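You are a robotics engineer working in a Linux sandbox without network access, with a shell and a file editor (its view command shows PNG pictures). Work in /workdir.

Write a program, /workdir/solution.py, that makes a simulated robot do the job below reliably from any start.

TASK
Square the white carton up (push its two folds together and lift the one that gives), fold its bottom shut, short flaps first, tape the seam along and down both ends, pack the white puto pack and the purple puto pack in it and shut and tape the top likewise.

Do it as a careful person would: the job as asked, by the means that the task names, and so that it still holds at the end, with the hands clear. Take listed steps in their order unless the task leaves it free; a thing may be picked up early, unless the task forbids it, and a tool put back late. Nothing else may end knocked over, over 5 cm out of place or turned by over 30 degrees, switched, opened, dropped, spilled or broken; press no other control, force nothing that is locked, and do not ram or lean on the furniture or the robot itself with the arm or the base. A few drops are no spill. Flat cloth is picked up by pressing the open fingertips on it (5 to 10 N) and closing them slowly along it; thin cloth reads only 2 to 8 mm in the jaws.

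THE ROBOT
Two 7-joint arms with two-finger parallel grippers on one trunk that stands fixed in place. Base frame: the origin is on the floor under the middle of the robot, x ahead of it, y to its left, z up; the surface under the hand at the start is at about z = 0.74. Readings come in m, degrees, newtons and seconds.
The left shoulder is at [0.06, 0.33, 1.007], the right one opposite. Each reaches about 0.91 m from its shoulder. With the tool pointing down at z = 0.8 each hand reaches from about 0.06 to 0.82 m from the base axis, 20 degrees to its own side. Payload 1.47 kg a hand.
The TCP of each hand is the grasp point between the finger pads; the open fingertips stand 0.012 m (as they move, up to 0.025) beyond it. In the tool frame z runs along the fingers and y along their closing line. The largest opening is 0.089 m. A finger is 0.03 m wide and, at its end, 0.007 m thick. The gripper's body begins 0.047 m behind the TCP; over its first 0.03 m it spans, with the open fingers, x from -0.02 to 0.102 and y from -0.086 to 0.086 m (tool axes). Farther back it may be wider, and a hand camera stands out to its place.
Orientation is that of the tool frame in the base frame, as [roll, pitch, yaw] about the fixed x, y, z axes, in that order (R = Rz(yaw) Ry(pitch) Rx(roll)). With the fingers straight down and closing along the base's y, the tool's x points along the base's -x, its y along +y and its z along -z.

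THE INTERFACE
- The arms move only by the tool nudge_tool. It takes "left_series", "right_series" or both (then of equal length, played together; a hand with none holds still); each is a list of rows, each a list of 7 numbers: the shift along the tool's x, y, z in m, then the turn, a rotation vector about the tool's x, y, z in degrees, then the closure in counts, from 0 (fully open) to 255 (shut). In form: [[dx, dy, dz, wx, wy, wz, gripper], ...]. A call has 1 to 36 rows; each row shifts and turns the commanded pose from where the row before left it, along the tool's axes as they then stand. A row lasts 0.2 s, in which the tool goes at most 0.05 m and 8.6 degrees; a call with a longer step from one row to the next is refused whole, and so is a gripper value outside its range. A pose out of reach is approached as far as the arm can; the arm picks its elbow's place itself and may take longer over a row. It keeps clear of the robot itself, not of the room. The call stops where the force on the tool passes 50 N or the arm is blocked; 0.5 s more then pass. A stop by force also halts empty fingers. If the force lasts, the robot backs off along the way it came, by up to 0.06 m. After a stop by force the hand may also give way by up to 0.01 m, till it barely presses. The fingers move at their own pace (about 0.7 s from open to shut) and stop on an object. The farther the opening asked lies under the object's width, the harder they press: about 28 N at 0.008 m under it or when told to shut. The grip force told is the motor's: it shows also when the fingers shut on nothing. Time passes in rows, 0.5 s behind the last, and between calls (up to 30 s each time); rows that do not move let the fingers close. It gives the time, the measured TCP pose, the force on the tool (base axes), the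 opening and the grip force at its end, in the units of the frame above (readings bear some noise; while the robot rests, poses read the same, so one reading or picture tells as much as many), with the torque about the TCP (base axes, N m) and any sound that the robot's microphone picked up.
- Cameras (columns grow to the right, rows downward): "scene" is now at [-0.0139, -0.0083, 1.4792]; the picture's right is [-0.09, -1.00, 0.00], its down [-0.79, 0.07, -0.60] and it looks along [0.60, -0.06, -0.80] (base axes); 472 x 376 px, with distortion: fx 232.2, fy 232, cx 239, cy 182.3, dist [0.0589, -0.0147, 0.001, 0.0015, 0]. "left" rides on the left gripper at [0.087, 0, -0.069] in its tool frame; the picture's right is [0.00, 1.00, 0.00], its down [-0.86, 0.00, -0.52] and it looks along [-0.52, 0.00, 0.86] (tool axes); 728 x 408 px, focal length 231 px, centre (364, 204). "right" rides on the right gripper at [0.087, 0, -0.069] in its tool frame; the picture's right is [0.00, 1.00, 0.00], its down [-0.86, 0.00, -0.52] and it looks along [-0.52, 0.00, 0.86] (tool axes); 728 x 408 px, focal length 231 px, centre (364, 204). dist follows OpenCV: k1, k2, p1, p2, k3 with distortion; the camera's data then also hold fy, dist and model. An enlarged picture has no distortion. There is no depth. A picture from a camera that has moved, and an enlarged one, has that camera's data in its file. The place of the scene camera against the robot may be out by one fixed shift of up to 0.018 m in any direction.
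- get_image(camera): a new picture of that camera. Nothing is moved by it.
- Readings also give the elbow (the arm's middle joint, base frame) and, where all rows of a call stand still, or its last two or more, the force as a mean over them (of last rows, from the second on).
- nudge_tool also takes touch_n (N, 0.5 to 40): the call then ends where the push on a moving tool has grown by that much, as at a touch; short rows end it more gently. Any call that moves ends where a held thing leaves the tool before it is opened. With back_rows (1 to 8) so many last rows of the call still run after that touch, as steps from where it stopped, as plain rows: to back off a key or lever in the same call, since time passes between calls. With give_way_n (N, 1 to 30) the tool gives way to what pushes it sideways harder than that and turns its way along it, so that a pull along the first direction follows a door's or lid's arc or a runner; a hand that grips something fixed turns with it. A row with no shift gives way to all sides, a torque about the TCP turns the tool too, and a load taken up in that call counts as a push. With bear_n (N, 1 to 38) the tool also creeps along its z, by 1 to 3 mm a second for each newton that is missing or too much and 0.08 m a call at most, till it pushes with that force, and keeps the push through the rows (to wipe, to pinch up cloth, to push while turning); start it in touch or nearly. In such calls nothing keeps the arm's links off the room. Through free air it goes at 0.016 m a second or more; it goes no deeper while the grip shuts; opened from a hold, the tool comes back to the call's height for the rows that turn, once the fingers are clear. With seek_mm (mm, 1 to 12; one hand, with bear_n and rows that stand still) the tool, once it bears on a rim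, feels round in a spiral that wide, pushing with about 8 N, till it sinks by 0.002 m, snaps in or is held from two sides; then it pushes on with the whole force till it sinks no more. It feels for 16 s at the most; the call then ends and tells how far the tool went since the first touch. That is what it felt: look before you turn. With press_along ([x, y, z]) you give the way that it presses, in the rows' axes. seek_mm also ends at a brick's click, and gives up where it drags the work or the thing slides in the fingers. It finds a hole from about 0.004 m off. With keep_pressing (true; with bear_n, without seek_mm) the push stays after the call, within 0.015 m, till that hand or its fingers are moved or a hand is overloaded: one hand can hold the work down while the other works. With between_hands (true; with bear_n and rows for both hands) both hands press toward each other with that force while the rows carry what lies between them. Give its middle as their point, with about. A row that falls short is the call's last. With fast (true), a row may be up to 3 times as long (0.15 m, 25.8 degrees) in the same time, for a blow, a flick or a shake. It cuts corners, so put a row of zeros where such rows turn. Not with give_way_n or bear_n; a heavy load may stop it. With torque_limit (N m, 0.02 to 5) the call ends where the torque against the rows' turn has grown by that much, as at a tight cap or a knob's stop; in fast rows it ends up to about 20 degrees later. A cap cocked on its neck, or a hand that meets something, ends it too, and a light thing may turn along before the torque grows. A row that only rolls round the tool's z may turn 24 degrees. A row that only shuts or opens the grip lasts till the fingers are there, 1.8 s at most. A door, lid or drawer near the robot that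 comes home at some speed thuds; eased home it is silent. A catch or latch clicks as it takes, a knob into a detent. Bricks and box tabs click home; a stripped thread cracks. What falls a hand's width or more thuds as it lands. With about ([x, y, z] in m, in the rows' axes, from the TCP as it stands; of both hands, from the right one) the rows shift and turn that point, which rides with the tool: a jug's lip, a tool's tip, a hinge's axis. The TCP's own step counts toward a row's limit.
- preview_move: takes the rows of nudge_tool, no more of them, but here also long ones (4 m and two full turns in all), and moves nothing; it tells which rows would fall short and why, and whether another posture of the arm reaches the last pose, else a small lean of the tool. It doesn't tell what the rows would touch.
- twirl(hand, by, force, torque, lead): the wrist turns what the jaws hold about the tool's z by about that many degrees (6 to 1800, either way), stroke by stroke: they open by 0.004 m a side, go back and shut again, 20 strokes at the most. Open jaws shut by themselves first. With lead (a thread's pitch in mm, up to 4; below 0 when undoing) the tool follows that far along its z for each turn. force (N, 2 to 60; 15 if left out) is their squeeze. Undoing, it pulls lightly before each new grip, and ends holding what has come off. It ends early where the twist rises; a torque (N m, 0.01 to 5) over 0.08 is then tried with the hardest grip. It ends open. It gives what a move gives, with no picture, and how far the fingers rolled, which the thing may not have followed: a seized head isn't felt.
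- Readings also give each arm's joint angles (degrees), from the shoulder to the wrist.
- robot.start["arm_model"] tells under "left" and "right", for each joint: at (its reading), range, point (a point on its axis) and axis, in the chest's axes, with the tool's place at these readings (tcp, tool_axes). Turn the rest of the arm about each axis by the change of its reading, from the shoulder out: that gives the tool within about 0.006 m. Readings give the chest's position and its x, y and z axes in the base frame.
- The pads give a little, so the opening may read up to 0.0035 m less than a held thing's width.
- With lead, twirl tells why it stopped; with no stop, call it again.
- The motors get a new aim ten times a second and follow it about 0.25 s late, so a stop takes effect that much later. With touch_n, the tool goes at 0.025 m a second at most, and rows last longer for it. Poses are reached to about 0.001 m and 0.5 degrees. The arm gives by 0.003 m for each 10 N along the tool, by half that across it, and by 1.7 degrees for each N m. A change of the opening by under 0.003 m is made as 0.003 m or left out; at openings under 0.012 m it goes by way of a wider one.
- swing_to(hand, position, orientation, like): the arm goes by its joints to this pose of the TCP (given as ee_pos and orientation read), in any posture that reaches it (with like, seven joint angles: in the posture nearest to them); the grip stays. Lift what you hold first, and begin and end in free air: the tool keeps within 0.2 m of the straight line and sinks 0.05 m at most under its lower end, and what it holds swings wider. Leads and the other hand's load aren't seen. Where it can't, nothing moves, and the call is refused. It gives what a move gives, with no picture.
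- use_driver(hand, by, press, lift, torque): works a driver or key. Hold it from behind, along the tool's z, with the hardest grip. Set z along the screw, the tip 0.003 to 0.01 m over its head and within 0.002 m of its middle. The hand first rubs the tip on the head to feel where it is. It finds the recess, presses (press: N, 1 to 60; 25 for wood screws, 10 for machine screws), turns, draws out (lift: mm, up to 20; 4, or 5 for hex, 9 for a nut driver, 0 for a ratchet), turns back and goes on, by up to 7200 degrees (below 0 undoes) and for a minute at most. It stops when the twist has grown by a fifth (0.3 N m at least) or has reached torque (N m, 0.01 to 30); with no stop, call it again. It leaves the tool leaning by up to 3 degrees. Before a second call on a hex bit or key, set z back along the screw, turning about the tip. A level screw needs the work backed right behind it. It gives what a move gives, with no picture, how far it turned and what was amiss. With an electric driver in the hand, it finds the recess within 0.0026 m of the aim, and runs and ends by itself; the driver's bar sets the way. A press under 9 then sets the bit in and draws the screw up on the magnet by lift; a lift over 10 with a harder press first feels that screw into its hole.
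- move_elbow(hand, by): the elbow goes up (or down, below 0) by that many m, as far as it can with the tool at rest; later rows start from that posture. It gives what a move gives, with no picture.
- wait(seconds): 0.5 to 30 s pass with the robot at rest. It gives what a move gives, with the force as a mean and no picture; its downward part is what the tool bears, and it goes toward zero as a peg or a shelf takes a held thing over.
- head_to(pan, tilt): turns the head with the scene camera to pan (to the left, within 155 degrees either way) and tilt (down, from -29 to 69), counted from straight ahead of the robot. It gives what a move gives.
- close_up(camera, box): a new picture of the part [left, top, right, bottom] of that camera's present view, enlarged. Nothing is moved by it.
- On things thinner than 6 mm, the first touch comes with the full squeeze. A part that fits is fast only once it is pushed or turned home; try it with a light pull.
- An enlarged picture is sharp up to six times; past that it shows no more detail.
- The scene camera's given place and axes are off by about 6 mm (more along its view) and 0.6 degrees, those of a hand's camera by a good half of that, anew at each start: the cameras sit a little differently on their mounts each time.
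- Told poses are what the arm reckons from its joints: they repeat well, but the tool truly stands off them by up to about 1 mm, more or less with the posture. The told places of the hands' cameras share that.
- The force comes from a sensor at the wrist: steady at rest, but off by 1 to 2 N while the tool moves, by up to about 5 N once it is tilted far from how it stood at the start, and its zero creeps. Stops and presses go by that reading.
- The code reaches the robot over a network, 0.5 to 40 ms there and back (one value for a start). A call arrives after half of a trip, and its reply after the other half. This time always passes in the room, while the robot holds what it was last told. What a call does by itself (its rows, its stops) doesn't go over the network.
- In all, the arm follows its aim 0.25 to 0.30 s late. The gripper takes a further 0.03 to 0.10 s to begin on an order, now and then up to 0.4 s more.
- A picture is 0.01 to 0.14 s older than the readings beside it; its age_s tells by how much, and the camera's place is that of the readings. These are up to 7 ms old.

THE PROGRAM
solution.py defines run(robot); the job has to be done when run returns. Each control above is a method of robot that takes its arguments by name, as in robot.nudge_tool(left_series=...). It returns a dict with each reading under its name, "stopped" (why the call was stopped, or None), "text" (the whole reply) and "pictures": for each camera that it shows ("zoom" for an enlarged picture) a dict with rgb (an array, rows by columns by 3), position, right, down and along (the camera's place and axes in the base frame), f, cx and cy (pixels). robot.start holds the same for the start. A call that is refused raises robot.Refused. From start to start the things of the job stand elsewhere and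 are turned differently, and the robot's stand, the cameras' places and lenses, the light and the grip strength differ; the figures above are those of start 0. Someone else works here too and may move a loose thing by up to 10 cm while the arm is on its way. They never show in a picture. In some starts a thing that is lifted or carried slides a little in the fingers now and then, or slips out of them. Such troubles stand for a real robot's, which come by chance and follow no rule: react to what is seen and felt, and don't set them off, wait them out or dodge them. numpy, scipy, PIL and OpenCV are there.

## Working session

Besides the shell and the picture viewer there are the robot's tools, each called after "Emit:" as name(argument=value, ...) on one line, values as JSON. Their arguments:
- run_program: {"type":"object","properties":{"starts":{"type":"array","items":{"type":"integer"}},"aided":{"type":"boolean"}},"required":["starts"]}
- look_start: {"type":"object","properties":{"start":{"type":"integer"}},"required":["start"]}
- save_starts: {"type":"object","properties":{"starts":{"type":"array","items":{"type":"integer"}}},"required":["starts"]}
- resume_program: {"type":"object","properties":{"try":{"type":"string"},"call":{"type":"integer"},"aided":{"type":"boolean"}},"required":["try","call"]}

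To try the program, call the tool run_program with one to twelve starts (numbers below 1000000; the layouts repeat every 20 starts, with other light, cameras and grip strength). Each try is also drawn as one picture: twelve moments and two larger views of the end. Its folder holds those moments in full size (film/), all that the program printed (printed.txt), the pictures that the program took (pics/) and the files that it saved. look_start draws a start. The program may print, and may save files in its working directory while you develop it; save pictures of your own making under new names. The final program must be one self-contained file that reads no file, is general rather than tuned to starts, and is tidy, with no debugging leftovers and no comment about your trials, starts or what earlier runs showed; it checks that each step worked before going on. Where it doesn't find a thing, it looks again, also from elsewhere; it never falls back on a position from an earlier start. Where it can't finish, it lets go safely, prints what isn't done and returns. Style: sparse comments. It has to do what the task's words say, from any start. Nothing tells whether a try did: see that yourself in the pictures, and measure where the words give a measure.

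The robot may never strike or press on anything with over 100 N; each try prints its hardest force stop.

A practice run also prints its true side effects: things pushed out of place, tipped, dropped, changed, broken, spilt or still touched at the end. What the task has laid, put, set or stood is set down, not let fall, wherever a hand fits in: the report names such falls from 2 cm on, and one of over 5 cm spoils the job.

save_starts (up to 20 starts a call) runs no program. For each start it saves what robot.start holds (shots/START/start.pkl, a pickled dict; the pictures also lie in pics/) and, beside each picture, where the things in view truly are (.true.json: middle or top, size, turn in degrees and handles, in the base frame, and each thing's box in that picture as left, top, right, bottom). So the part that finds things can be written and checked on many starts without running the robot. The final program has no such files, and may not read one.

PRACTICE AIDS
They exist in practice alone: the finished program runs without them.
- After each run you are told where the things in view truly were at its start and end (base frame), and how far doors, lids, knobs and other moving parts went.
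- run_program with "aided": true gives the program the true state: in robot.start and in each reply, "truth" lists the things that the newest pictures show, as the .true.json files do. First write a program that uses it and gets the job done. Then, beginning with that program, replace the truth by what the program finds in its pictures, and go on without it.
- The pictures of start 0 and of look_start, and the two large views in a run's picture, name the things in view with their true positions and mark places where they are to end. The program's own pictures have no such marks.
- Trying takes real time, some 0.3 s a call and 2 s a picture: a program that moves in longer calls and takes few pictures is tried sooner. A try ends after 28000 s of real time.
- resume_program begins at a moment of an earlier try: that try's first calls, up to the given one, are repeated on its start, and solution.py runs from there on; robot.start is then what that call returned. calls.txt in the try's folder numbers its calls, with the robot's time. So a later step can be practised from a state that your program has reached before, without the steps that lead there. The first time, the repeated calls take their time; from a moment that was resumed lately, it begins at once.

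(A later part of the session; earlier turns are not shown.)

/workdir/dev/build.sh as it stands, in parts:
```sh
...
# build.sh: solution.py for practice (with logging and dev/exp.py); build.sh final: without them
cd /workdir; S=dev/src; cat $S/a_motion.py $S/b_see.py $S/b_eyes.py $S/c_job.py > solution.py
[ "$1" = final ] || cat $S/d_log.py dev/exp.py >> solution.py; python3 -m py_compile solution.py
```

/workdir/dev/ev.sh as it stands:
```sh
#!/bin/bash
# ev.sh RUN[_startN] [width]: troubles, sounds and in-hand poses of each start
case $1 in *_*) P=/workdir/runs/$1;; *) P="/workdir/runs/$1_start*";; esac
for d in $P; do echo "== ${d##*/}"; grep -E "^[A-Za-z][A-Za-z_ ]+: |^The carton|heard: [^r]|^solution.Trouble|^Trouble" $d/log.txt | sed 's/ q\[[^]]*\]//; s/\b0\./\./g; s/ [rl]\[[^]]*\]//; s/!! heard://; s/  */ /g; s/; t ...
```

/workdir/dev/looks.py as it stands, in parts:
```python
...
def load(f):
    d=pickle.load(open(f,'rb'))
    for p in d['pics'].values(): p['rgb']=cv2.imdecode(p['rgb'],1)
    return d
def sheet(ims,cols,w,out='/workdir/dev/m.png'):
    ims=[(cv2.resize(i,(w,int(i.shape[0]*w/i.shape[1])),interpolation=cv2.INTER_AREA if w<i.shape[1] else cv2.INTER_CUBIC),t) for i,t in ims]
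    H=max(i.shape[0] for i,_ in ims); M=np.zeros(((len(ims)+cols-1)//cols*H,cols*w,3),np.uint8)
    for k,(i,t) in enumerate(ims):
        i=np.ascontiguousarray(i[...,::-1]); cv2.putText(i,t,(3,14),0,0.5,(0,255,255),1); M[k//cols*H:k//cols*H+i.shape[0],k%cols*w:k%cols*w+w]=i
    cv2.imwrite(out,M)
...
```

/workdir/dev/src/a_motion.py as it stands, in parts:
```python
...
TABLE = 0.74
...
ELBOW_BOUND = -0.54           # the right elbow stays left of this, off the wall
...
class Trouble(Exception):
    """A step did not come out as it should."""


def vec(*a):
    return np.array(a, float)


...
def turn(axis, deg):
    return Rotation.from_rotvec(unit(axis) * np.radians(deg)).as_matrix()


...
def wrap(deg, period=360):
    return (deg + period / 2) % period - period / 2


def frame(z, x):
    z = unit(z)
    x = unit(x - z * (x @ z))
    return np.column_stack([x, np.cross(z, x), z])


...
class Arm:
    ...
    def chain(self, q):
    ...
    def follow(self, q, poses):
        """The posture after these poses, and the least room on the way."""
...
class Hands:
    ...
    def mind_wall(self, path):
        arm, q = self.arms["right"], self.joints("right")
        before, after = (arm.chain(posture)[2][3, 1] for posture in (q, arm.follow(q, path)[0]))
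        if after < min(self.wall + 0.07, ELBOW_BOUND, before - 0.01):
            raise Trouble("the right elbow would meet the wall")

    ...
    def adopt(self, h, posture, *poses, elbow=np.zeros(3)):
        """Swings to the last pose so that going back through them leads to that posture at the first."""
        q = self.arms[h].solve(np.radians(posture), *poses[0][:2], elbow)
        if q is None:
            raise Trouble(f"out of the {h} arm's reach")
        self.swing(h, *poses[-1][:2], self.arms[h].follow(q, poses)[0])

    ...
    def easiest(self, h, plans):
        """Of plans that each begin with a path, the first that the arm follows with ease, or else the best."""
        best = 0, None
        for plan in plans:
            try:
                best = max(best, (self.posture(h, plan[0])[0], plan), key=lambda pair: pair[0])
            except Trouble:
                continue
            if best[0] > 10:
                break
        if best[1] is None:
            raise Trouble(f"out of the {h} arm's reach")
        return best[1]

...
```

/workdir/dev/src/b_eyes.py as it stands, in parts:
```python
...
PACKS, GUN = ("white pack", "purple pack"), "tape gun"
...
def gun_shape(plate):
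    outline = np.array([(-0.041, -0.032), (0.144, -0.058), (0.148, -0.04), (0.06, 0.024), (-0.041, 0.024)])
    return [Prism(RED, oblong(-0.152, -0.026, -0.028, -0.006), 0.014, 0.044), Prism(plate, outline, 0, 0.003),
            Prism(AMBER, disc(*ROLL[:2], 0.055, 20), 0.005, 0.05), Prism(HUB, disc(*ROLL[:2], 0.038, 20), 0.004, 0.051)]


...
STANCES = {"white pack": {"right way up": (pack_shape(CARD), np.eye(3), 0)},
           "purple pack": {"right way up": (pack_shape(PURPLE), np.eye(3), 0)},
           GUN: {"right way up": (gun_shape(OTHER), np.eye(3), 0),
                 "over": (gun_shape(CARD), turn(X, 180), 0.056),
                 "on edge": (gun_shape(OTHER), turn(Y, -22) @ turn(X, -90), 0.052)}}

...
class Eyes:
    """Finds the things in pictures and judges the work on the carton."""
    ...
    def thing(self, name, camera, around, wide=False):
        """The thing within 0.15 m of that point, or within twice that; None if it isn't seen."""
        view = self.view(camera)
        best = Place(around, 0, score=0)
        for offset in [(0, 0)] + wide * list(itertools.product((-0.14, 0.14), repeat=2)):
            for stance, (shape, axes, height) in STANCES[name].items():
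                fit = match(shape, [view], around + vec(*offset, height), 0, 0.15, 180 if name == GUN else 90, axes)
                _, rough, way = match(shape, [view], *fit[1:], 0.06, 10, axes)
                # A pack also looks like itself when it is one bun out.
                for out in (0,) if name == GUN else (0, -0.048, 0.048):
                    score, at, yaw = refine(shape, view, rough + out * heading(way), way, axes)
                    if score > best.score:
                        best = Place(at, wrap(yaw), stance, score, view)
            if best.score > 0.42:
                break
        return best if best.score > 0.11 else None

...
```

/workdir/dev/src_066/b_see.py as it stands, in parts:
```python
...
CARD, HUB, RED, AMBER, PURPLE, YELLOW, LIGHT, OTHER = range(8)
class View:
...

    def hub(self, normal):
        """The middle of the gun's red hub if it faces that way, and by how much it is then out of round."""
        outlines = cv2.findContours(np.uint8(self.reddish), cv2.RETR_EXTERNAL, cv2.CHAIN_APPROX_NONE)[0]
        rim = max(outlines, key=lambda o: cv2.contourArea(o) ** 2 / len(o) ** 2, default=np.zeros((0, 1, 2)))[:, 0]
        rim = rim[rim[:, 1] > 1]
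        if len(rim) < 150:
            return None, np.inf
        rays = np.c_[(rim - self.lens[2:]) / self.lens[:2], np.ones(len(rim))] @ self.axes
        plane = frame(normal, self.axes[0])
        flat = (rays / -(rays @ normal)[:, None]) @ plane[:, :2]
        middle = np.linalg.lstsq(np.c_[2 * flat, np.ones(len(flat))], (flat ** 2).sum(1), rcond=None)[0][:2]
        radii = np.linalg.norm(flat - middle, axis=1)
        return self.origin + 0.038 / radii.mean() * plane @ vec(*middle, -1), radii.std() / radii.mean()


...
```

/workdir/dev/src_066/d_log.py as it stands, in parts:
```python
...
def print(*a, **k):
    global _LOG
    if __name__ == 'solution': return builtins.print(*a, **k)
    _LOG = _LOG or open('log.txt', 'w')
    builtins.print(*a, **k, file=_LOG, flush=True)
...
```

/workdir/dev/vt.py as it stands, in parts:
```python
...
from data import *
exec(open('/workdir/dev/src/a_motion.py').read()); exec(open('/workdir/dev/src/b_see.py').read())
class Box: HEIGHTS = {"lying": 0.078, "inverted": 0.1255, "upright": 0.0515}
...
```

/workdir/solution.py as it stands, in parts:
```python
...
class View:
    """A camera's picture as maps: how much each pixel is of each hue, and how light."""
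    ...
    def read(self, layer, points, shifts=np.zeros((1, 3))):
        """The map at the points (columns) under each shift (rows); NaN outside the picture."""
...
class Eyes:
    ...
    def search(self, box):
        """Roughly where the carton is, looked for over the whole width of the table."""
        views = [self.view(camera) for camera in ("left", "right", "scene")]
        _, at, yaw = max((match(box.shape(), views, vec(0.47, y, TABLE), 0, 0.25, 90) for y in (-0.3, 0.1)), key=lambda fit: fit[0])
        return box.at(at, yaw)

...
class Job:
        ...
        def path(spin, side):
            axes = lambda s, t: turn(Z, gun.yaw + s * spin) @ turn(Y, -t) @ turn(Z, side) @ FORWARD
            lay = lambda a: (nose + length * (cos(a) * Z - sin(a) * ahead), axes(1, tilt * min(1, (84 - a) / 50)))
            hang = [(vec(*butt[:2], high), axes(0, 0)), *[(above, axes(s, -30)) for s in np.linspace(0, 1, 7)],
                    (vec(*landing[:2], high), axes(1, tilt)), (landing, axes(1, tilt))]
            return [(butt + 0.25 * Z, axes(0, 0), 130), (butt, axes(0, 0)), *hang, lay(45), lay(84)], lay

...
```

```bash
cd /workdir && awk '/V176 thing/{p=1} p' runs/069_start3/log.txt | sed 's/\b0\./\./g; s/  */ /g' | cut -c1-260 | head -30; echo ....; awk '/^DROP/{p++} p==1' runs/069_start3/log.txt | sed 's/\b0\./\./g; s/  */ /g' | cut -c1-200 | head -24
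```

```text
 V176 thing tape gun over [ .458 -.395] 79 s=.51 err[-. 3.] 0 t176
1190 upend_gun:1098 r[.416 -.518 1.021] F[.5 0 -.3] q[-26 -14 -2 123 -0 72 -107] !! hardest press of base, trunk or arm so far: 68 N | stops so far: 24 
1192 grip_gun:1044 r[.417 -.518 .82 ] F[.2 -.4 -.4] !! hardest press of base, trunk or arm so far: 68 N | stops so far: 24 
1194 grip_gun:1045 r[.417 -.518 .77 ] F[.3 -.2 0 ] !! hardest press of base, trunk or arm so far: 68 N | stops so far: 24 
1196 grip_gun:1047 r[.416 -.518 .77 ] F[-.2 -.2 -.2] !! hardest press of base, trunk or arm so far: 68 N | stops so far: 24 
1215 upend_gun:1100 r[.42 -.427 1.05 ] F[.8 -.1 -3.9] !! hardest press of base, trunk or arm so far: 68 N | stops so far: 24 
1218 upend_gun:1101 r[.42 -.427 1.013] F[0 .1 -3.2] !! hardest press of base, trunk or arm so far: 68 N | stops so far: 24 row 15 (right hand): touch 
1220 upend_gun:1106 r[.367 -.436 .992] F[-.7 .2 1 ] !! right hand out of reach, approached as far as the arm can: row 7 (row 7: the arm would meet the robot's body; short by .01 m and .0 degrees) | hardest press of base, trunk or arm so far: 68 N | stops so fa
put the tape gun back: an arm fell short of its aim
1222 free_hand:1292 r[.366 -.438 .975] F[-1.7 -.4 2.2] !! right hand out of reach, approached as far as the arm can: row 4 (row 4: the arm would meet the robot's body; short by .003 m and .0 degrees) | hardest press of base, trunk or arm so far: 68 N | stops s
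backing off: an arm fell short of its aim
1223 free_hand:1292 r[.366 -.437 .975] F[-1.5 -1 2.4] !! right hand out of reach, approached as far as the arm can: row 1 (row 1: the arm would meet the robot's body; short by .005 m and .0 degrees) | hardest press of base, trunk or arm so far: 68 N | stops so
backing off: an arm fell short of its aim
1224 free_hand:1292 r[.366 -.437 .975] F[-1.3 -.8 2.2] !! right hand out of reach, approached as far as the arm can: row 1 (row 1: the arm would meet the robot's body; short by .005 m and .0 degrees) | hardest press of base, trunk or arm so far: 68 N | stops s
backing off: an arm fell short of its aim
1226 look:733 SW r[.411 -.419 1.079] F[-.2 .3 -4.1] q[-21 -18 -2 117 13 87 66] !! hardest press of base, trunk or arm so far: 68 N | stops so far: 24 
1227 look:733 l[.41 .1 1.08] F[.2 0 .1] q[19 -18 6 119 16 73 111] r[.41 -.42 1.08] F[.1 -.2 -.5] q[-21 -19 -2 117 13 87 66] !! hardest press of base, trunk or arm so far: 68 N | stops so far: 24 
 V179 carton upright [ .406 -.125] 2.8 err[ . -1.] -.5
1232 find:715 r[.418 -.395 1.061] F[-.3 0 .2] q[-2 -48 -10 151 -3 45 -9] !! hardest press of base, trunk or arm so far: 68 N | stops so far: 24 
 V180 thing tape gun on [ .28 -.452] 0 s=.39 err[ 8. -25.] 0 t90
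1247 find:715 r[.241 -.453 1.06 ] F[-.3 0 .5] q[-16 -85 -22 159 -10 76 -23] !! hardest press of base, trunk or arm so far: 68 N | stops so far: 24 
 V181 thing tape gun on [ .275 -.454] 0 s=.51 err[ 3. -27.] 0 t90
1254 drag_gun:1070 r[.313 -.425 1.064] F[.3 0 -.1] q[23 -48 -19 138 -29 91 -80] !! hardest press of base, trunk or arm so far: 68 N | stops so far: 24 
1263 drag_gun:1071 r[.312 -.425 .874] F[.1 0 -.1] !! hardest press of base, trunk or arm so far: 68 N | stops so far: 24 row 13 (right hand): touch 
1264 drag_gun:1074 r[.313 -.425 .874] F[-1.5 0 8.9] e[2 0 4] !! hardest press of base, trunk or arm so far: 68 N | stops so far: 24 
1264 drag_gun:1074 r[.314 -.425 .874] F[-1.5 -1.4 10.6] e[2 0 6] !! hardest press of base, trunk or arm so far: 68 N | stops so far: 24 
1266 drag_gun:1075 r[.313 -.398 .874] F[-1.7 .4 11.8] e[2 1 6] !! hardest press of base, trunk or arm so far: 68 N | stops so far: 24 
1268 drag_gun:1075 r[.314 -.37 .874] F[-1.6 1.6 13.4] e[2 1 6] !! hardest press of base, trunk or arm so far: 68 N | stops so far: 24 
1270 drag_gun:1075 r[.311 -.344 .868] F[-1.2 1.8 2.7] !! hardest press of base, trunk or arm so far: 68 N | stops so far: 24 
1272 drag_gun:1077 r[.311 -.344 1.058] F[-.4 0 -.8] e[-0 2 -2] !! hardest press of base, trunk or arm so far: 68 N | stops so far: 24 
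....
DROP tape_second_end:1264 [ .412 -.049 1.148]
440 tape_second_end:1264 r[.412 -.049 1.147] F[.2 -.3 4.1] row 1 (right hand): the held thing left the tool 
tape the bottom: stopped in row 1 (right hand): the held thing left the tool
442 free_hand:1288 r[.412 -.05 1.16 ] F[.1 0 -.1] 
443 free_hand:1289 r[.412 -.05 1.167] F[-.2 0 -.1] 
445 put_gun:1173 r[.411 -.376 1.159] F[-.2 .7 6.7] e[-1 -1 3] q[ 33 -65 -26 144 -36 56 -158] !! heard: snap, rip 
448 put_gun:1174 SW r[.42 -.38 1.068] F[.2 0 .1] q[-34 -59 21 160 48 40 -44] !! heard: snap 
 V67 held_gun pitch -5.5 grip [-43. -1. 8.]
452 put_gun:1177 r[.397 -.478 .79 ] F[.3 .2 0 ] q[-22 -0 -16 162 123 40 -161] 
454 put_gun:1178 r[.397 -.479 .77 ] F[.1 -.4 1.7] row 5 (right hand): touch 
455 leave_gun:1055 r[.397 -.478 .771] F[0 0 6.8] 
457 leave_gun:1056 r[.358 -.483 .81 ] F[.3 0 4.4] 
459 leave_gun:1057 r[.358 -.483 1.03 ] F[-.1 0 4.1] 
460 free_hand:1295 r[.334 -.485 1.048] F[.2 -.3 4.4] 
461 free_hand:1296 r[.334 -.485 1.069] F[.2 0 4 ] 
466 look:733 SW l[.41 .101 1.081] F[.5 -.3 1 ] q[19 -18 6 119 16 73 111] 
470 look:733 SW r[.41 -.42 1.08] F[.2 -.4 4.1] q[-21 -18 -2 117 13 88 66] 
471 look:733 l[.41 .101 1.08 ] F[.6 -.4 1.1] q[19 -18 6 119 16 73 111] r[.41 -.42 1.08] F[.2 -.5 4 ] q[-21 -18 -2 117 13 88 66] 
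 V70 carton inverted [ .411 -.244] -1.0 err[-1. -1.] -.2
475 look:733 l[.411 .1 1.08 ] F[-.1 0 .1] q[19 -18 6 119 16 73 111] r[.411 -.42 1.08 ] F[-.3 .1 -.1] q[-21 -18 -2 117 13 88 66] 
 V73 carton inverted [ .411 -.244] -1.2 err[-1. -1.] -.5
 V73 taped True
480 find:715 r[.451 -.452 1.06 ] F[.1 -.2 .7] q[-4 -37 -16 145 0 42 -19] 
 V74 thing tape gun right [ .488 -.451] 6 s=.55 err[1. 1.] -0 t0
```

```bash
cd /workdir; cat dev/vw.py; ls dev; python3 dev/vw.py 069_start9 3 500 71 75 77 107 111 76 2>&1 | tail -3
```

```text
import sys,glob; sys.path.insert(0,'/workdir/dev')
from looks import load,sheet
# vw.py RUN_startN cols width n n n ...: the program's views as a sheet in dev/m.png
d=sorted(glob.glob(f'/workdir/runs/*{sys.argv[1]}'))[-1]; ims=[]
for a in sys.argv[4:]:
    L=load(f'{d}/view{int(a):03d}.pkl'); ims.append((L['pics'][L['camera']]['rgb'],f"{a} {L['by']} {L['camera']}"))
sheet(ims,int(sys.argv[2]),int(sys.argv[3]))
br.py
build.sh
cam.py
crop.py
data.py
ev.sh
exp.py
exp_drop.py
exp_whole.py
fake.py
g.py
g2.py
gunview.py
idx.pkl
ik.py
ik10.py
ik11.py
ik12.py
ik13.py
ik2.py
ik3.py
ik4.py
ik5.py
ik6.py
ik7.py
ik8.py
ik9.py
kin.py
l2.sh
l3.sh
last.sh
lay.py
lg.py
lib0.py
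lib1.py
log.sh
looks.py
m.png
m1.png
mont.py
o0.742.png
o0.785.png
ov.py
pg.py
pg2.py
pg3.py
src
src_049
src_059
src_065
src_066
stats.py
sw.py
t1.py
t10.pkl
t10.py
t10b.py
t11.pkl
t11.py
t12.py
t13.py
t14.py
t15.py
t2.pkl
t2.py
t3.py
t4.py
t5.py
t6.py
t7.py
t8.py
t9.pkl
t9.py
tab.py
tail.py
tape.py
tc.py
top.py
tt.py
vt.py
vw.py
```

View /workdir/dev/m.png

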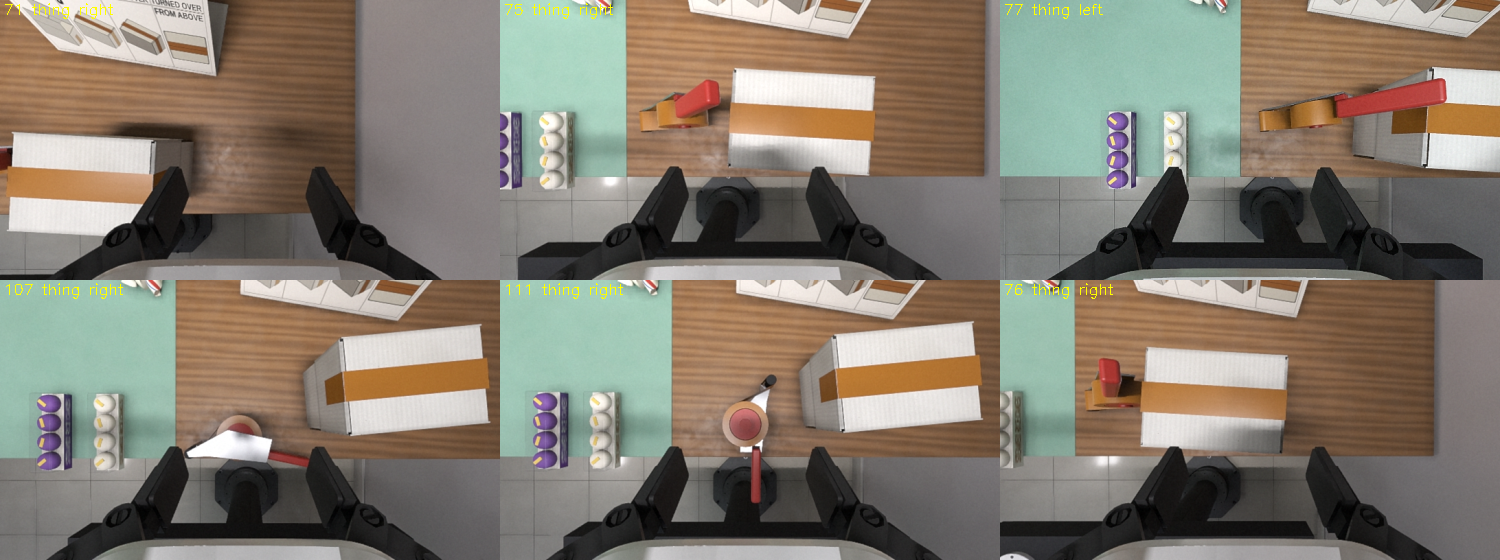

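```bash
cd /workdir && cat dev/looks.py | head -20; cat > dev/t16.py <<'EOF'
import sys,glob,pickle; sys.path.insert(0,'/workdir/dev'); sys.path.insert(0,'/workdir')
from looks import load
import solution as S, numpy as np, cv2
from scipy import ndimage
rows=[]
for d in sorted(glob.glob('/workdir/runs/06[1-9]_start*')):
    log=open(d+'/log.txt').read() if glob.glob(d+'/log.txt') else ''
    import re
    for m in re.finditer(r'V(\d+) thing (tape gun|None)(.*)',log):
        try: L=load(f'{d}/view{int(m[1]):03d}.pkl')
        except Exception as e: continue
        v=S.View(L['pics'][L['camera']])
        a=[int(ndimage.binary_opening(v.reddish,np.ones((k,k))).sum()) for k in (1,5,7)]
        sc=re.search(r's=([\d.]+)',m[3]); er=re.search(r'err\[([^\]]*)\]',m[3])
        e=np.hypot(*map(float,er[1].split())) if er else -1
        rows.append((d.split('/')[-1],int(m[1]),m[2],float(sc[1]) if sc else 0,e,*a))
pickle.dump(rows,open('/workdir/dev/t16.pkl','wb'))
good=[r for r in rows if r[3]>.3]; print(len(rows),len(good),'good: min areas',sorted(r[7] for r in good)[:10],sorted(r[6] for r in good)[:10])
bad=[r for r in rows if r[3]<=.3]
print('weak', sorted((r[7],r[6],r[5]) for r in bad)[::4])
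EOF
python3 dev/t16.py
```

```text
import sys,pickle,glob,cv2,numpy as np
def load(f):
    d=pickle.load(open(f,'rb'))
    for p in d['pics'].values(): p['rgb']=cv2.imdecode(p['rgb'],1)
    return d
def sheet(ims,cols,w,out='/workdir/dev/m.png'):
    ims=[(cv2.resize(i,(w,int(i.shape[0]*w/i.shape[1])),interpolation=cv2.INTER_AREA if w<i.shape[1] else cv2.INTER_CUBIC),t) for i,t in ims]
    H=max(i.shape[0] for i,_ in ims); M=np.zeros(((len(ims)+cols-1)//cols*H,cols*w,3),np.uint8)
    for k,(i,t) in enumerate(ims):
        i=np.ascontiguousarray(i[...,::-1]); cv2.putText(i,t,(3,14),0,0.5,(0,255,255),1); M[k//cols*H:k//cols*H+i.shape[0],k%cols*w:k%cols*w+w]=i
    cv2.imwrite(out,M)
if __name__=='__main__':
    d=sorted(glob.glob(f'/workdir/runs/*{sys.argv[1]}'))[-1]
    if len(sys.argv)==2:
        for f in sorted(glob.glob(d+'/look*.pkl')):
            L=pickle.load(open(f,'rb')); print(f[-7:-4],L['label'],round(L['now']['time']),end='; ')
    else:
        ims=[]
        for a in sys.argv[4:]:
            n,c=a.rstrip('lrs'),a.lstrip('0123456789') or 'lrs'; L=load(f'{d}/look{int(n):03d}.pkl')
476 295 good: min areas [823, 1101, 1193, 1202, 1222, 1261, 1263, 1266, 1267, 1273] [835, 1148, 1231, 1236, 1271, 1285, 1306, 1309, 1310, 1312]
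weak [(0, 0, 0), (0, 0, 3), (0, 0, 7), (0, 0, 68), (0, 0, 84), (173, 184, 261), (177, 188, 271), (335, 605, 1114), (1206, 1311, 1963), (1226, 1563, 2184), (1329, 1632, 2262), (1416, 1680, 2316), (1545, 1799, 2471), (1687, 1693, 1734), (1783, 2417, 3045), (1801, 1967, 2205), (1812, 2460, 3107), (1838, 2016, 2216), (1872, 1997, 2917), (1886, 2021, 2828), (1902, 1994, 2748), (1938, 2043, 2848), (1948, 2068, 2920), (2002, 2106, 2963), (2480, 2661, 2948), (2701, 3059, 3682), (2802, 2819, 2904), (2881, 3102, 3793), (2926, 3429, 4158), (3339, 3345, 3549), (3403, 3414, 3538), (3475, 3481, 3764), (3723, 4117, 4622), (3813, 3825, 4107), (3833, 3833, 3995), (3991, 4002, 4304), (4032, 4032, 4295), (4050, 4817, 5595), (4224, 4497, 5005), (4916, 5122, 5634), (5618, 6005, 6519), (5764, 6065, 6631), (5837, 6238, 6965), (6376, 6704, 7253), (6556, 7250, 8081), (6775, 7353, 8328)]
```

```bash
cd /workdir && grep -E "upend_gun.*touch" runs/*/log.txt | sed 's/!!.*row/row/; s/\b0\./\./g; s/runs.//; s/.log.txt//' | cut -c1-120; for r in 067 068; do dev/ev.sh $r 70 | cut -c1-700; done; sed -n 1,60p dev/fake.py
```

```text
065_start43:619 upend_gun:1082 r[.517 -.465 1.013] F[-.7 -1.9 -.1] row 15 (right hand): touch 
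065_start43:627 upend_gun:1088 r[.316 -.477 .79 ] F[-1.5 -.2 4 ] row 4 (right hand): touch 
069_start3:969 upend_gun:1101 r[.517 -.465 1.014] F[-1.6 -.2 -2.5] row 14 (right hand): touch 
069_start3:977 upend_gun:1107 r[.316 -.486 .792] F[-1.3 -.2 3.4] row 3 (right hand): touch 
069_start3:1218 upend_gun:1101 r[.42 -.427 1.013] F[0 .1 -3.2] row 15 (right hand): touch 
069_start9:1046 upend_gun:1101 l[.506 -.048 1.009] F[-.3 -.7 -3.6] row 16 (left hand): touch 
== 067_start63

== 068_start63

"""Kinematic stand-in for the robot, to catch errors and reach problems offline."""
import sys,pickle,json,glob,numpy as np
sys.path.insert(0,'/workdir'); sys.path.insert(0,'/workdir/dev')
import solution as M
from scipy.spatial.transform import Rotation as Rot
import ik3
from lay import truth
class Fake:
    class Refused(Exception): pass
    def __init__(s,n):
        s.start=pickle.load(open(f'/workdir/shots/{n}/start.pkl','rb')); s.T=truth(n); s.start['truth']=list(s.T.values())
        s.arm={h:M.Arm(s.start['arm_model'][h],np.array([0,0,1.007])) for h in M.HANDS}
        s.q={h:np.radians(s.start[h+'_joint angles']) for h in M.HANDS}; s.g={h:0 for h in M.HANDS}; s.t=0; s.worst={}
        s.cmd={h:s.arm[h].chain(s.q[h])[:2] for h in M.HANDS}; s.wall=-0.62 if 'red tape gun' not in s.T else max(-.82,s.T['red tape gun']['centre'][1]-.21)
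    def note(s,k,v):
        w=M._where().split(':')[0]; 
        if v[0]<s.worst.get((w,k),(9e9,))[0]: s.worst[w,k]=(*v,M._where())
    def check(s):
        for h in M.HANDS:
            m,j=ik3.margin(h,s.q[h][None]); s.note('lim',(m,h,j)); s.note('clr',(*ik3.clear(h,s.q[h],s.wall),h))
        a,b=(ik3.caps(h,s.q[h]) for h in M.HANDS)
        s.note('arms',min((ik3.segd(*a[i][:2],*b[k][:2])-a[i][2]-b[k][2],i,k) for i in a for k in b))
    def reply(s,stopped=None):
        r=dict(stopped=stopped,time=s.t,text='')
        for h in M.HANDS:
            p,R=s.arm[h].chain(s.q[h])[:2]; gap=0.0887*(1-s.g[h]/255)
            if s.g[h]==125: gap=.055
            if s.g[h]==255: gap=.021
            r.update({h+'_ee_pos':p,h+'_orientation':Rot.from_matrix(R).as_euler('xyz',degrees=True),h+'_wrist_force':[0,0,8*(M._where().startswith('square') and h=='right' and p[2]<.93 and p[2]>.895)],h+'_finger_gap':gap,h+'_joint angles':np.degrees(s.q[h]),h+'_grip_force':0,h+'_elbow':s.arm[h].chain(s.q[h])[2][3]})
        return r
    def nudge_tool(s,touch_n=None,**k):
        if M._where().startswith(('take_pack','grip_gun','pack:','set_pack')): touch_n=None
        n=len(next(iter(k.values()))); assert 1<=n<=36
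        for i in range(int(n*0.55) if touch_n else n):
            for h in M.HANDS:
                if h+'_series' in k:
                    r=np.array(k[h+'_series'][i]); assert np.linalg.norm(r[:3])<=.05 and np.linalg.norm(r[3:6])<=8.6 and 0<=r[6]<=255
                    p,R=s.cmd[h]; s.cmd[h]=(p+R@r[:3],R@Rot.from_rotvec(r[3:6],degrees=True).as_matrix()); s.g[h]=r[6]
                    for _ in range(3): s.q[h]=np.clip(s.q[h]+s.arm[h].step(s.q[h],*s.cmd[h])[0],*s.arm[h].limits.T)
            s.t+=.2
            if i%3==2 or i==n-1: s.check()
        s.t+=.5
        return s.reply('the force on the tool changed by as much as was asked' if touch_n else None)
    def swing_to(s,hand,position,orientation,like):
        s.cmd[hand]=(np.array(position),Rot.from_euler('xyz',orientation,degrees=True).as_matrix()); q0=s.q[hand]
        for a in np.linspace(0,1,8): s.q[hand]=q0+a*(np.radians(like)-q0); s.check()
        s.t+=4; return s.reply()
    def move_elbow(s,hand,by): return s.reply()
    def wait(s,seconds): s.t+=seconds; return s.reply()
    def get_image(s,camera): return {}
    def close_up(s,camera,box): return {}

WALLS={0:-.734,1:-.739,2:-.826,3:-.632,4:-.634,5:-.782,6:-.636,7:-.635,8:-.747,9:-.783,10:-.633,11:-.733,12:-.738,13:-.636,14:-.788,15:-.69,16:-.682,17:-.784,18:-.684,19:-.681}
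G={1:(.57,-.511,13),3:(.36,-.416,0),5:(.472,-.606,22),12:(.48,-.55,20),15:(.598,-.514,25)}
def setup(n):
    r=Fake(n); r.wall=WALLS[n]; j=M.Job(r); E=j.eyes; T=r.T
    if 'red tape gun' not in T: T['red tape gun']=dict(centre=G[n][:2],yaw=G[n][2])
    def thing(name,*a,**k):
        t=T['red tape gun' if name==M.GUN else name.replace(' ',' puto ')]
        return j.places.get(name) or M.Place(t['centre'],t['yaw'])
```

```bash
cd /workdir && grep -n "ndimage" dev/src/*.py; python3 - <<'EOF'
import re
def sub(f, a, b):
    s=open(f).read(); assert s.count(a)==1, (f, a, s.count(a)); open(f,'w').write(s.replace(a,b))
A,B,E,C=('dev/src/'+n for n in ('a_motion.py','b_see.py','b_eyes.py','c_job.py'))
sub(A,'''    """A step did not come out as it should."""
''','''    """A step did not come out as it should."""


class OutOfReach(Trouble):
    """No posture of the arm suits a move, so that it wasn't begun."""
''')
s=open(A).read().replace('raise Trouble(f"out of the {h} arm\'s reach")','raise OutOfReach(f"out of the {h} arm\'s reach")').replace('''            except Trouble:
                continue''','''            except OutOfReach:
                continue'''); open(A,'w').write(s)
sub(A,'''        before, after = (arm.chain(posture)[2][3, 1] for posture in (q, arm.follow(q, path)[0]))
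        if after < min(self.wall + 0.07, ELBOW_BOUND, before - 0.01):
            raise Trouble("the right elbow would meet the wall")''','''        before, after = (arm.chain(posture)[2][3:, 1].min() for posture in (q, arm.follow(q, path)[0]))
        if after < min(self.wall + 0.07, ELBOW_BOUND, before - 0.01):
            raise Trouble("the right arm would meet the wall")''')
sub(B,'''    def hub(self, normal):''','''    def rays(self, pixels):
        return np.c_[(pixels - self.lens[2:]) / self.lens[:2], np.ones(len(pixels))] @ self.axes

    def red_patch(self):
        """The point of the table under something broad and red; None if there is nothing like it."""
        pixels = np.argwhere(ndimage.binary_opening(self.reddish, np.ones((7, 7))))[:, ::-1]
        if len(pixels) < 100:
            return None
        ray = np.median(self.rays(pixels), 0)
        return self.origin + ray * (TABLE + 0.05 - self.origin[2]) / ray[2] - 0.05 * Z

    def hub(self, normal):''')
sub(B,'''        rays = np.c_[(rim - self.lens[2:]) / self.lens[:2], np.ones(len(rim))] @ self.axes
        plane = frame(normal, self.axes[0])''','''        rays, plane = self.rays(rim), frame(normal, self.axes[0])''')
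sub(E,'''                 "on edge": (gun_shape(OTHER), turn(Y, -22) @ turn(X, -90), 0.052)}}''','''                 "on roll and butt": (gun_shape(OTHER), turn(Y, -22) @ turn(X, -90), 0.052),
                 "on roll and nose": (gun_shape(OTHER), turn(Y, 50) @ turn(X, -90), 0.089),
                 "on nose and butt": (gun_shape(OTHER), turn(Y, -7) @ turn(X, 90), 0.046)}}''')
sub(E,'''        """The thing within 0.15 m of that point, or within twice that; None if it isn't seen."""
        view = self.view(camera)
''','''        """A pack within 0.15 m of that point (or twice that), the gun wherever it shows; None if it isn't seen."""
        view = self.view(camera)
        if name == GUN:
            around, wide = view.red_patch(), False
            if around is None:
                return None
''')
EOF
dev/build.sh final; cat > dev/t17.py <<'EOF'
import sys,glob,pickle,time; sys.path.insert(0,'/workdir/dev'); sys.path.insert(0,'/workdir')
from looks import load
import solution as S, numpy as np
from multiprocessing import Pool
rows=pickle.load(open('/workdir/dev/t16.pkl','rb'))
def one(r):
    L=load(f'/workdir/runs/{r[0]}/view{r[1]:03d}.pkl'); E=S.Eyes(None); E.view=lambda c: S.View(L['pics'][L['camera']])
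    t0=time.time(); p=E.thing(S.GUN,'x',None); T=L['truth'].get('red tape gun')
    if p is None: return r,None
    e=None
    if T:
        sh,ax,h=S.STANCES[S.GUN][p.stance]; c=p.centre+S.turn(S.Z,p.yaw)@ax@S.vec(0,0,.03); e=(round(np.linalg.norm((c-T['centre'])[:2])*1000),round(S.wrap(p.yaw-T['yaw'])),T.get('tilt'),round(T['centre'][2],3))
    return r,(p.stance,round(p.score,2),p.centre[:2].round(3).tolist(),round(p.yaw),e,round(time.time()-t0,1))
if __name__=='__main__':
    sel=[r for r in rows if r[3]<=.4 and r[7]>0][::2]+[r for r in rows if r[3]>.4][::4]
    out=Pool(6).map(one,sel); pickle.dump(out,open('/workdir/dev/t17.pkl','wb'))
    print(len(out),'none',sum(o is None for _,o in out),'time',np.mean([o[-1] for _,o in out if o]))
    seen=set()
    for r,o in out:
        if o and (o[1]<.33 or o[0].startswith('on') or (o[4] and o[4][0]>12) or o[1]<r[3]-.05):
            k=(r[0],o[0],round(o[2][0],2),round(o[2][1],2))
            if k not in seen: print(r[0],r[1],r[3],o[:-1])
            seen.add(k)
EOF
nproc; OMP_NUM_THREADS=1 python3 dev/t17.py
```

```text
dev/src/a_motion.py:6:from scipy import ndimage
2
159 none 25 time 11.077611940298508
061_start34 6 0.26 ('over', np.float64(0.13), [0.538, -0.065], 142, (568, 126, 0, 0.769))
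064_start34 6 0.23 ('over', np.float64(0.13), [0.532, -0.063], 141, (569, 125, 0, 0.769))
065_start43 68 0.14 ('right way up', np.float64(0.15), [0.451, -0.418], 81, None)
066_start54 6 0.23 ('over', np.float64(0.12), [0.525, -0.046], 140, None)
066_start63 7 0.18 ('over', np.float64(0.13), [0.319, 0.126], -82, None)
069_start11 122 0.2 ('on roll and butt', np.float64(0.2), [0.534, -0.385], -25, (42, -30, 90, 0.827))
069_start11 124 0.26 ('on roll and nose', np.float64(0.31), [0.513, -0.397], 8, (6, 3, 90, 0.827))
069_start11 126 0.22 ('on roll and nose', np.float64(0.36), [0.514, -0.392], 4, (13, -1, 90, 0.827))
069_start11 135 0.19 ('on roll and nose', np.float64(0.36), [0.516, -0.397], 7, (8, 2, 90, 0.827))
069_start11 153 0.19 ('on roll and nose', np.float64(0.31), [0.504, -0.398], 7, (9, 2, 90, 0.827))
069_start3 7 0.18 ('over', np.float64(0.16), [0.34, 0.03], -82, (449, -92, 0, 0.769))
069_start3 180 0.39 ('on roll and butt', np.float64(0.38), [0.278, -0.452], 0, (8, 0, 90, 0.789))
069_start6 69 0.17 ('over', np.float64(0.17), [0.482, 0.316], 176, (764, 171, 0, 0.769))
069_start6 73 0.18 ('over', np.float64(0.16), [0.491, 0.311], 176, (758, 171, 0, 0.769))
069_start6 80 0.16 ('over', np.float64(0.14), [0.523, 0.31], 172, (755, 167, 0, 0.769))
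069_start6 89 0.16 ('over', np.float64(0.14), [0.51, 0.312], 173, (758, 168, 0, 0.769))
069_start6 98 0.15 ('over', np.float64(0.13), [0.528, 0.31], 171, (755, 166, 0, 0.769))
069_start6 118 0.16 ('over', np.float64(0.14), [0.318, 0.373], -97, (848, -102, 0, 0.769))
069_start6 128 0.17 ('over', np.float64(0.12), [0.237, -0.44], 36, (303, 31, 0, 0.769))
069_start6 135 0.19 ('over', np.float64(0.16), [0.325, 0.33], -100, (804, -105, 0, 0.769))
069_start6 137 0.15 ('over', np.float64(0.16), [0.265, -0.447], 99, (275, 94, 0, 0.769))
069_start6 146 0.14 ('over', np.float64(0.16), [0.265, -0.442], 99, (275, 94, 0, 0.769))
069_start6 148 0.16 ('over', np.float64(0.14), [0.32, 0.204], -97, (685, -102, 0, 0.769))
069_start9 72 0.19 ('on roll and nose', np.float64(0.22), [0.567, -0.015], 100, (5, 6, 90, 0.827))
069_start9 74 0.18 ('over', np.float64(0.15), [0.388, 0.062], -113, (166, 153, 90, 0.827))
069_start9 76 0.18 ('on nose and butt', np.float64(0.18), [0.572, -0.039], -111, (15, 155, 90, 0.827))
069_start9 79 0.15 ('on roll and nose', np.float64(0.23), [0.562, -0.017], 95, (2, 1, 90, 0.827))
069_start9 81 0.22 ('on roll and nose', np.float64(0.37), [0.563, -0.012], 95, (3, 1, 90, 0.827))
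069_start9 83 0.2 ('on roll and butt', np.float64(0.26), [0.526, -0.001], -110, (21, 156, 90, 0.827))
069_start9 88 0.21 ('over', np.float64(0.21), [0.523, -0.051], -82, (36, -176, 90, 0.827))
069_start9 99 0.17 ('on nose and butt', np.float64(0.2), [0.582, -0.082], -88, (63, -178, 90, 0.814))
069_start9 105 0.34 ('on roll and butt', np.float64(0.34), [0.564, 0.018], 91, (41, 1, 90, 0.814))
069_start9 112 0.22 ('over', np.float64(0.11), [0.376, -0.059], -144, (59, -144, 0, 0.769))
069_start9 115 0.29 ('right way up', np.float64(0.29), [0.478, -0.029], -1, (5, -1, 0, 0.769))
069_start9 138 0.16 ('right way up', np.float64(0.25), [0.48, -0.024], 1, (9, 1, 0, 0.769))
061_start34 12 0.58 ('over', np.float64(0.14), [0.52, -0.062], 139, (439, 136, 0, 0.769))
064_start34 7 0.44 ('over', np.float64(0.15), [0.521, -0.063], 142, (566, 126, 0, 0.769))
066_start54 12 0.56 ('over', np.float64(0.13), [0.463, -0.023], -43, None)
```

```bash
cd /workdir && cat > dev/t18.py <<'EOF'
import sys; sys.path.insert(0,'/workdir/dev'); sys.path.insert(0,'/workdir')
from looks import load,sheet
import solution as S, numpy as np
from scipy import ndimage
ims=[]
for d,n in (('061_start34',12),('064_start34',7),('066_start63',7),('069_start6',69),('069_start6',128),('069_start9',112)):
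    L=load(f'/workdir/runs/{d}/view{n:03d}.pkl'); p=L['pics'][L['camera']]; v=S.View(p); im=p['rgb'].copy()
    m=ndimage.binary_opening(v.reddish,np.ones((7,7))); im[m^ndimage.binary_erosion(m,iterations=2)]=(0,255,255); ims.append((im,f'{d} {n}'))
sheet(ims,3,500)
EOF
python3 dev/t18.py
```

```text
(no output)
```

View /workdir/dev/m.png

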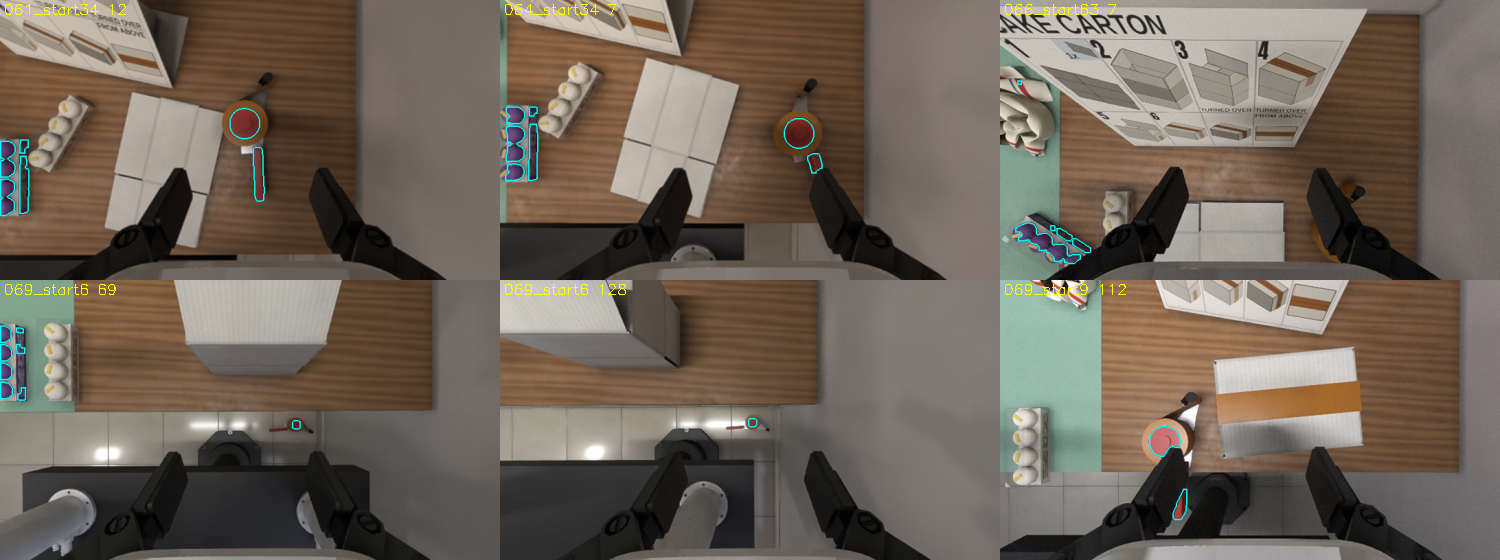

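```bash
cd /workdir && cat > dev/t19.py <<'EOF'
import sys,pickle; sys.path.insert(0,'/workdir/dev'); sys.path.insert(0,'/workdir')
from looks import load
import solution as S, numpy as np
from scipy import ndimage
rows=pickle.load(open('/workdir/dev/t16.pkl','rb')); A=[]
for r in rows:
    L=load(f'/workdir/runs/{r[0]}/view{r[1]:03d}.pkl'); v=S.View(L['pics'][L['camera']])
    ar=[int(ndimage.binary_opening(m,np.ones((7,7))).sum()) for m in (v.maps[S.RED]>.25,v.maps[S.RED]>.1,v.reddish&(v.maps[S.PURPLE]<.1))]
    A.append((r,ar))
for k in range(3):
    print('good',sorted(a[k] for r,a in A if r[3]>.3)[:8],'floor',sorted(a[k] for r,a in A if r[0]=='069_start6' and r[1]>65)[-8:])
print([ (r[1],a) for r,a in A if r[0]=='069_start9' and r[1] in (111,112,115,138)])
EOF
python3 dev/t19.py
```

```text
good [334, 723, 930, 946, 983, 1109, 1152, 1163] floor [151, 170, 173, 174, 175, 176, 178, 180]
good [777, 815, 1194, 1225, 1257, 1278, 1290, 1298] floor [161, 199, 201, 203, 203, 203, 209, 209]
good [488, 801, 1069, 1179, 1185, 1190, 1206, 1207] floor [165, 171, 173, 174, 175, 175, 177, 182]
[(111, [2717, 2883, 2785]), (112, [1716, 2044, 1932]), (115, [2624, 2859, 2820]), (138, [3400, 3501, 3491])]
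```

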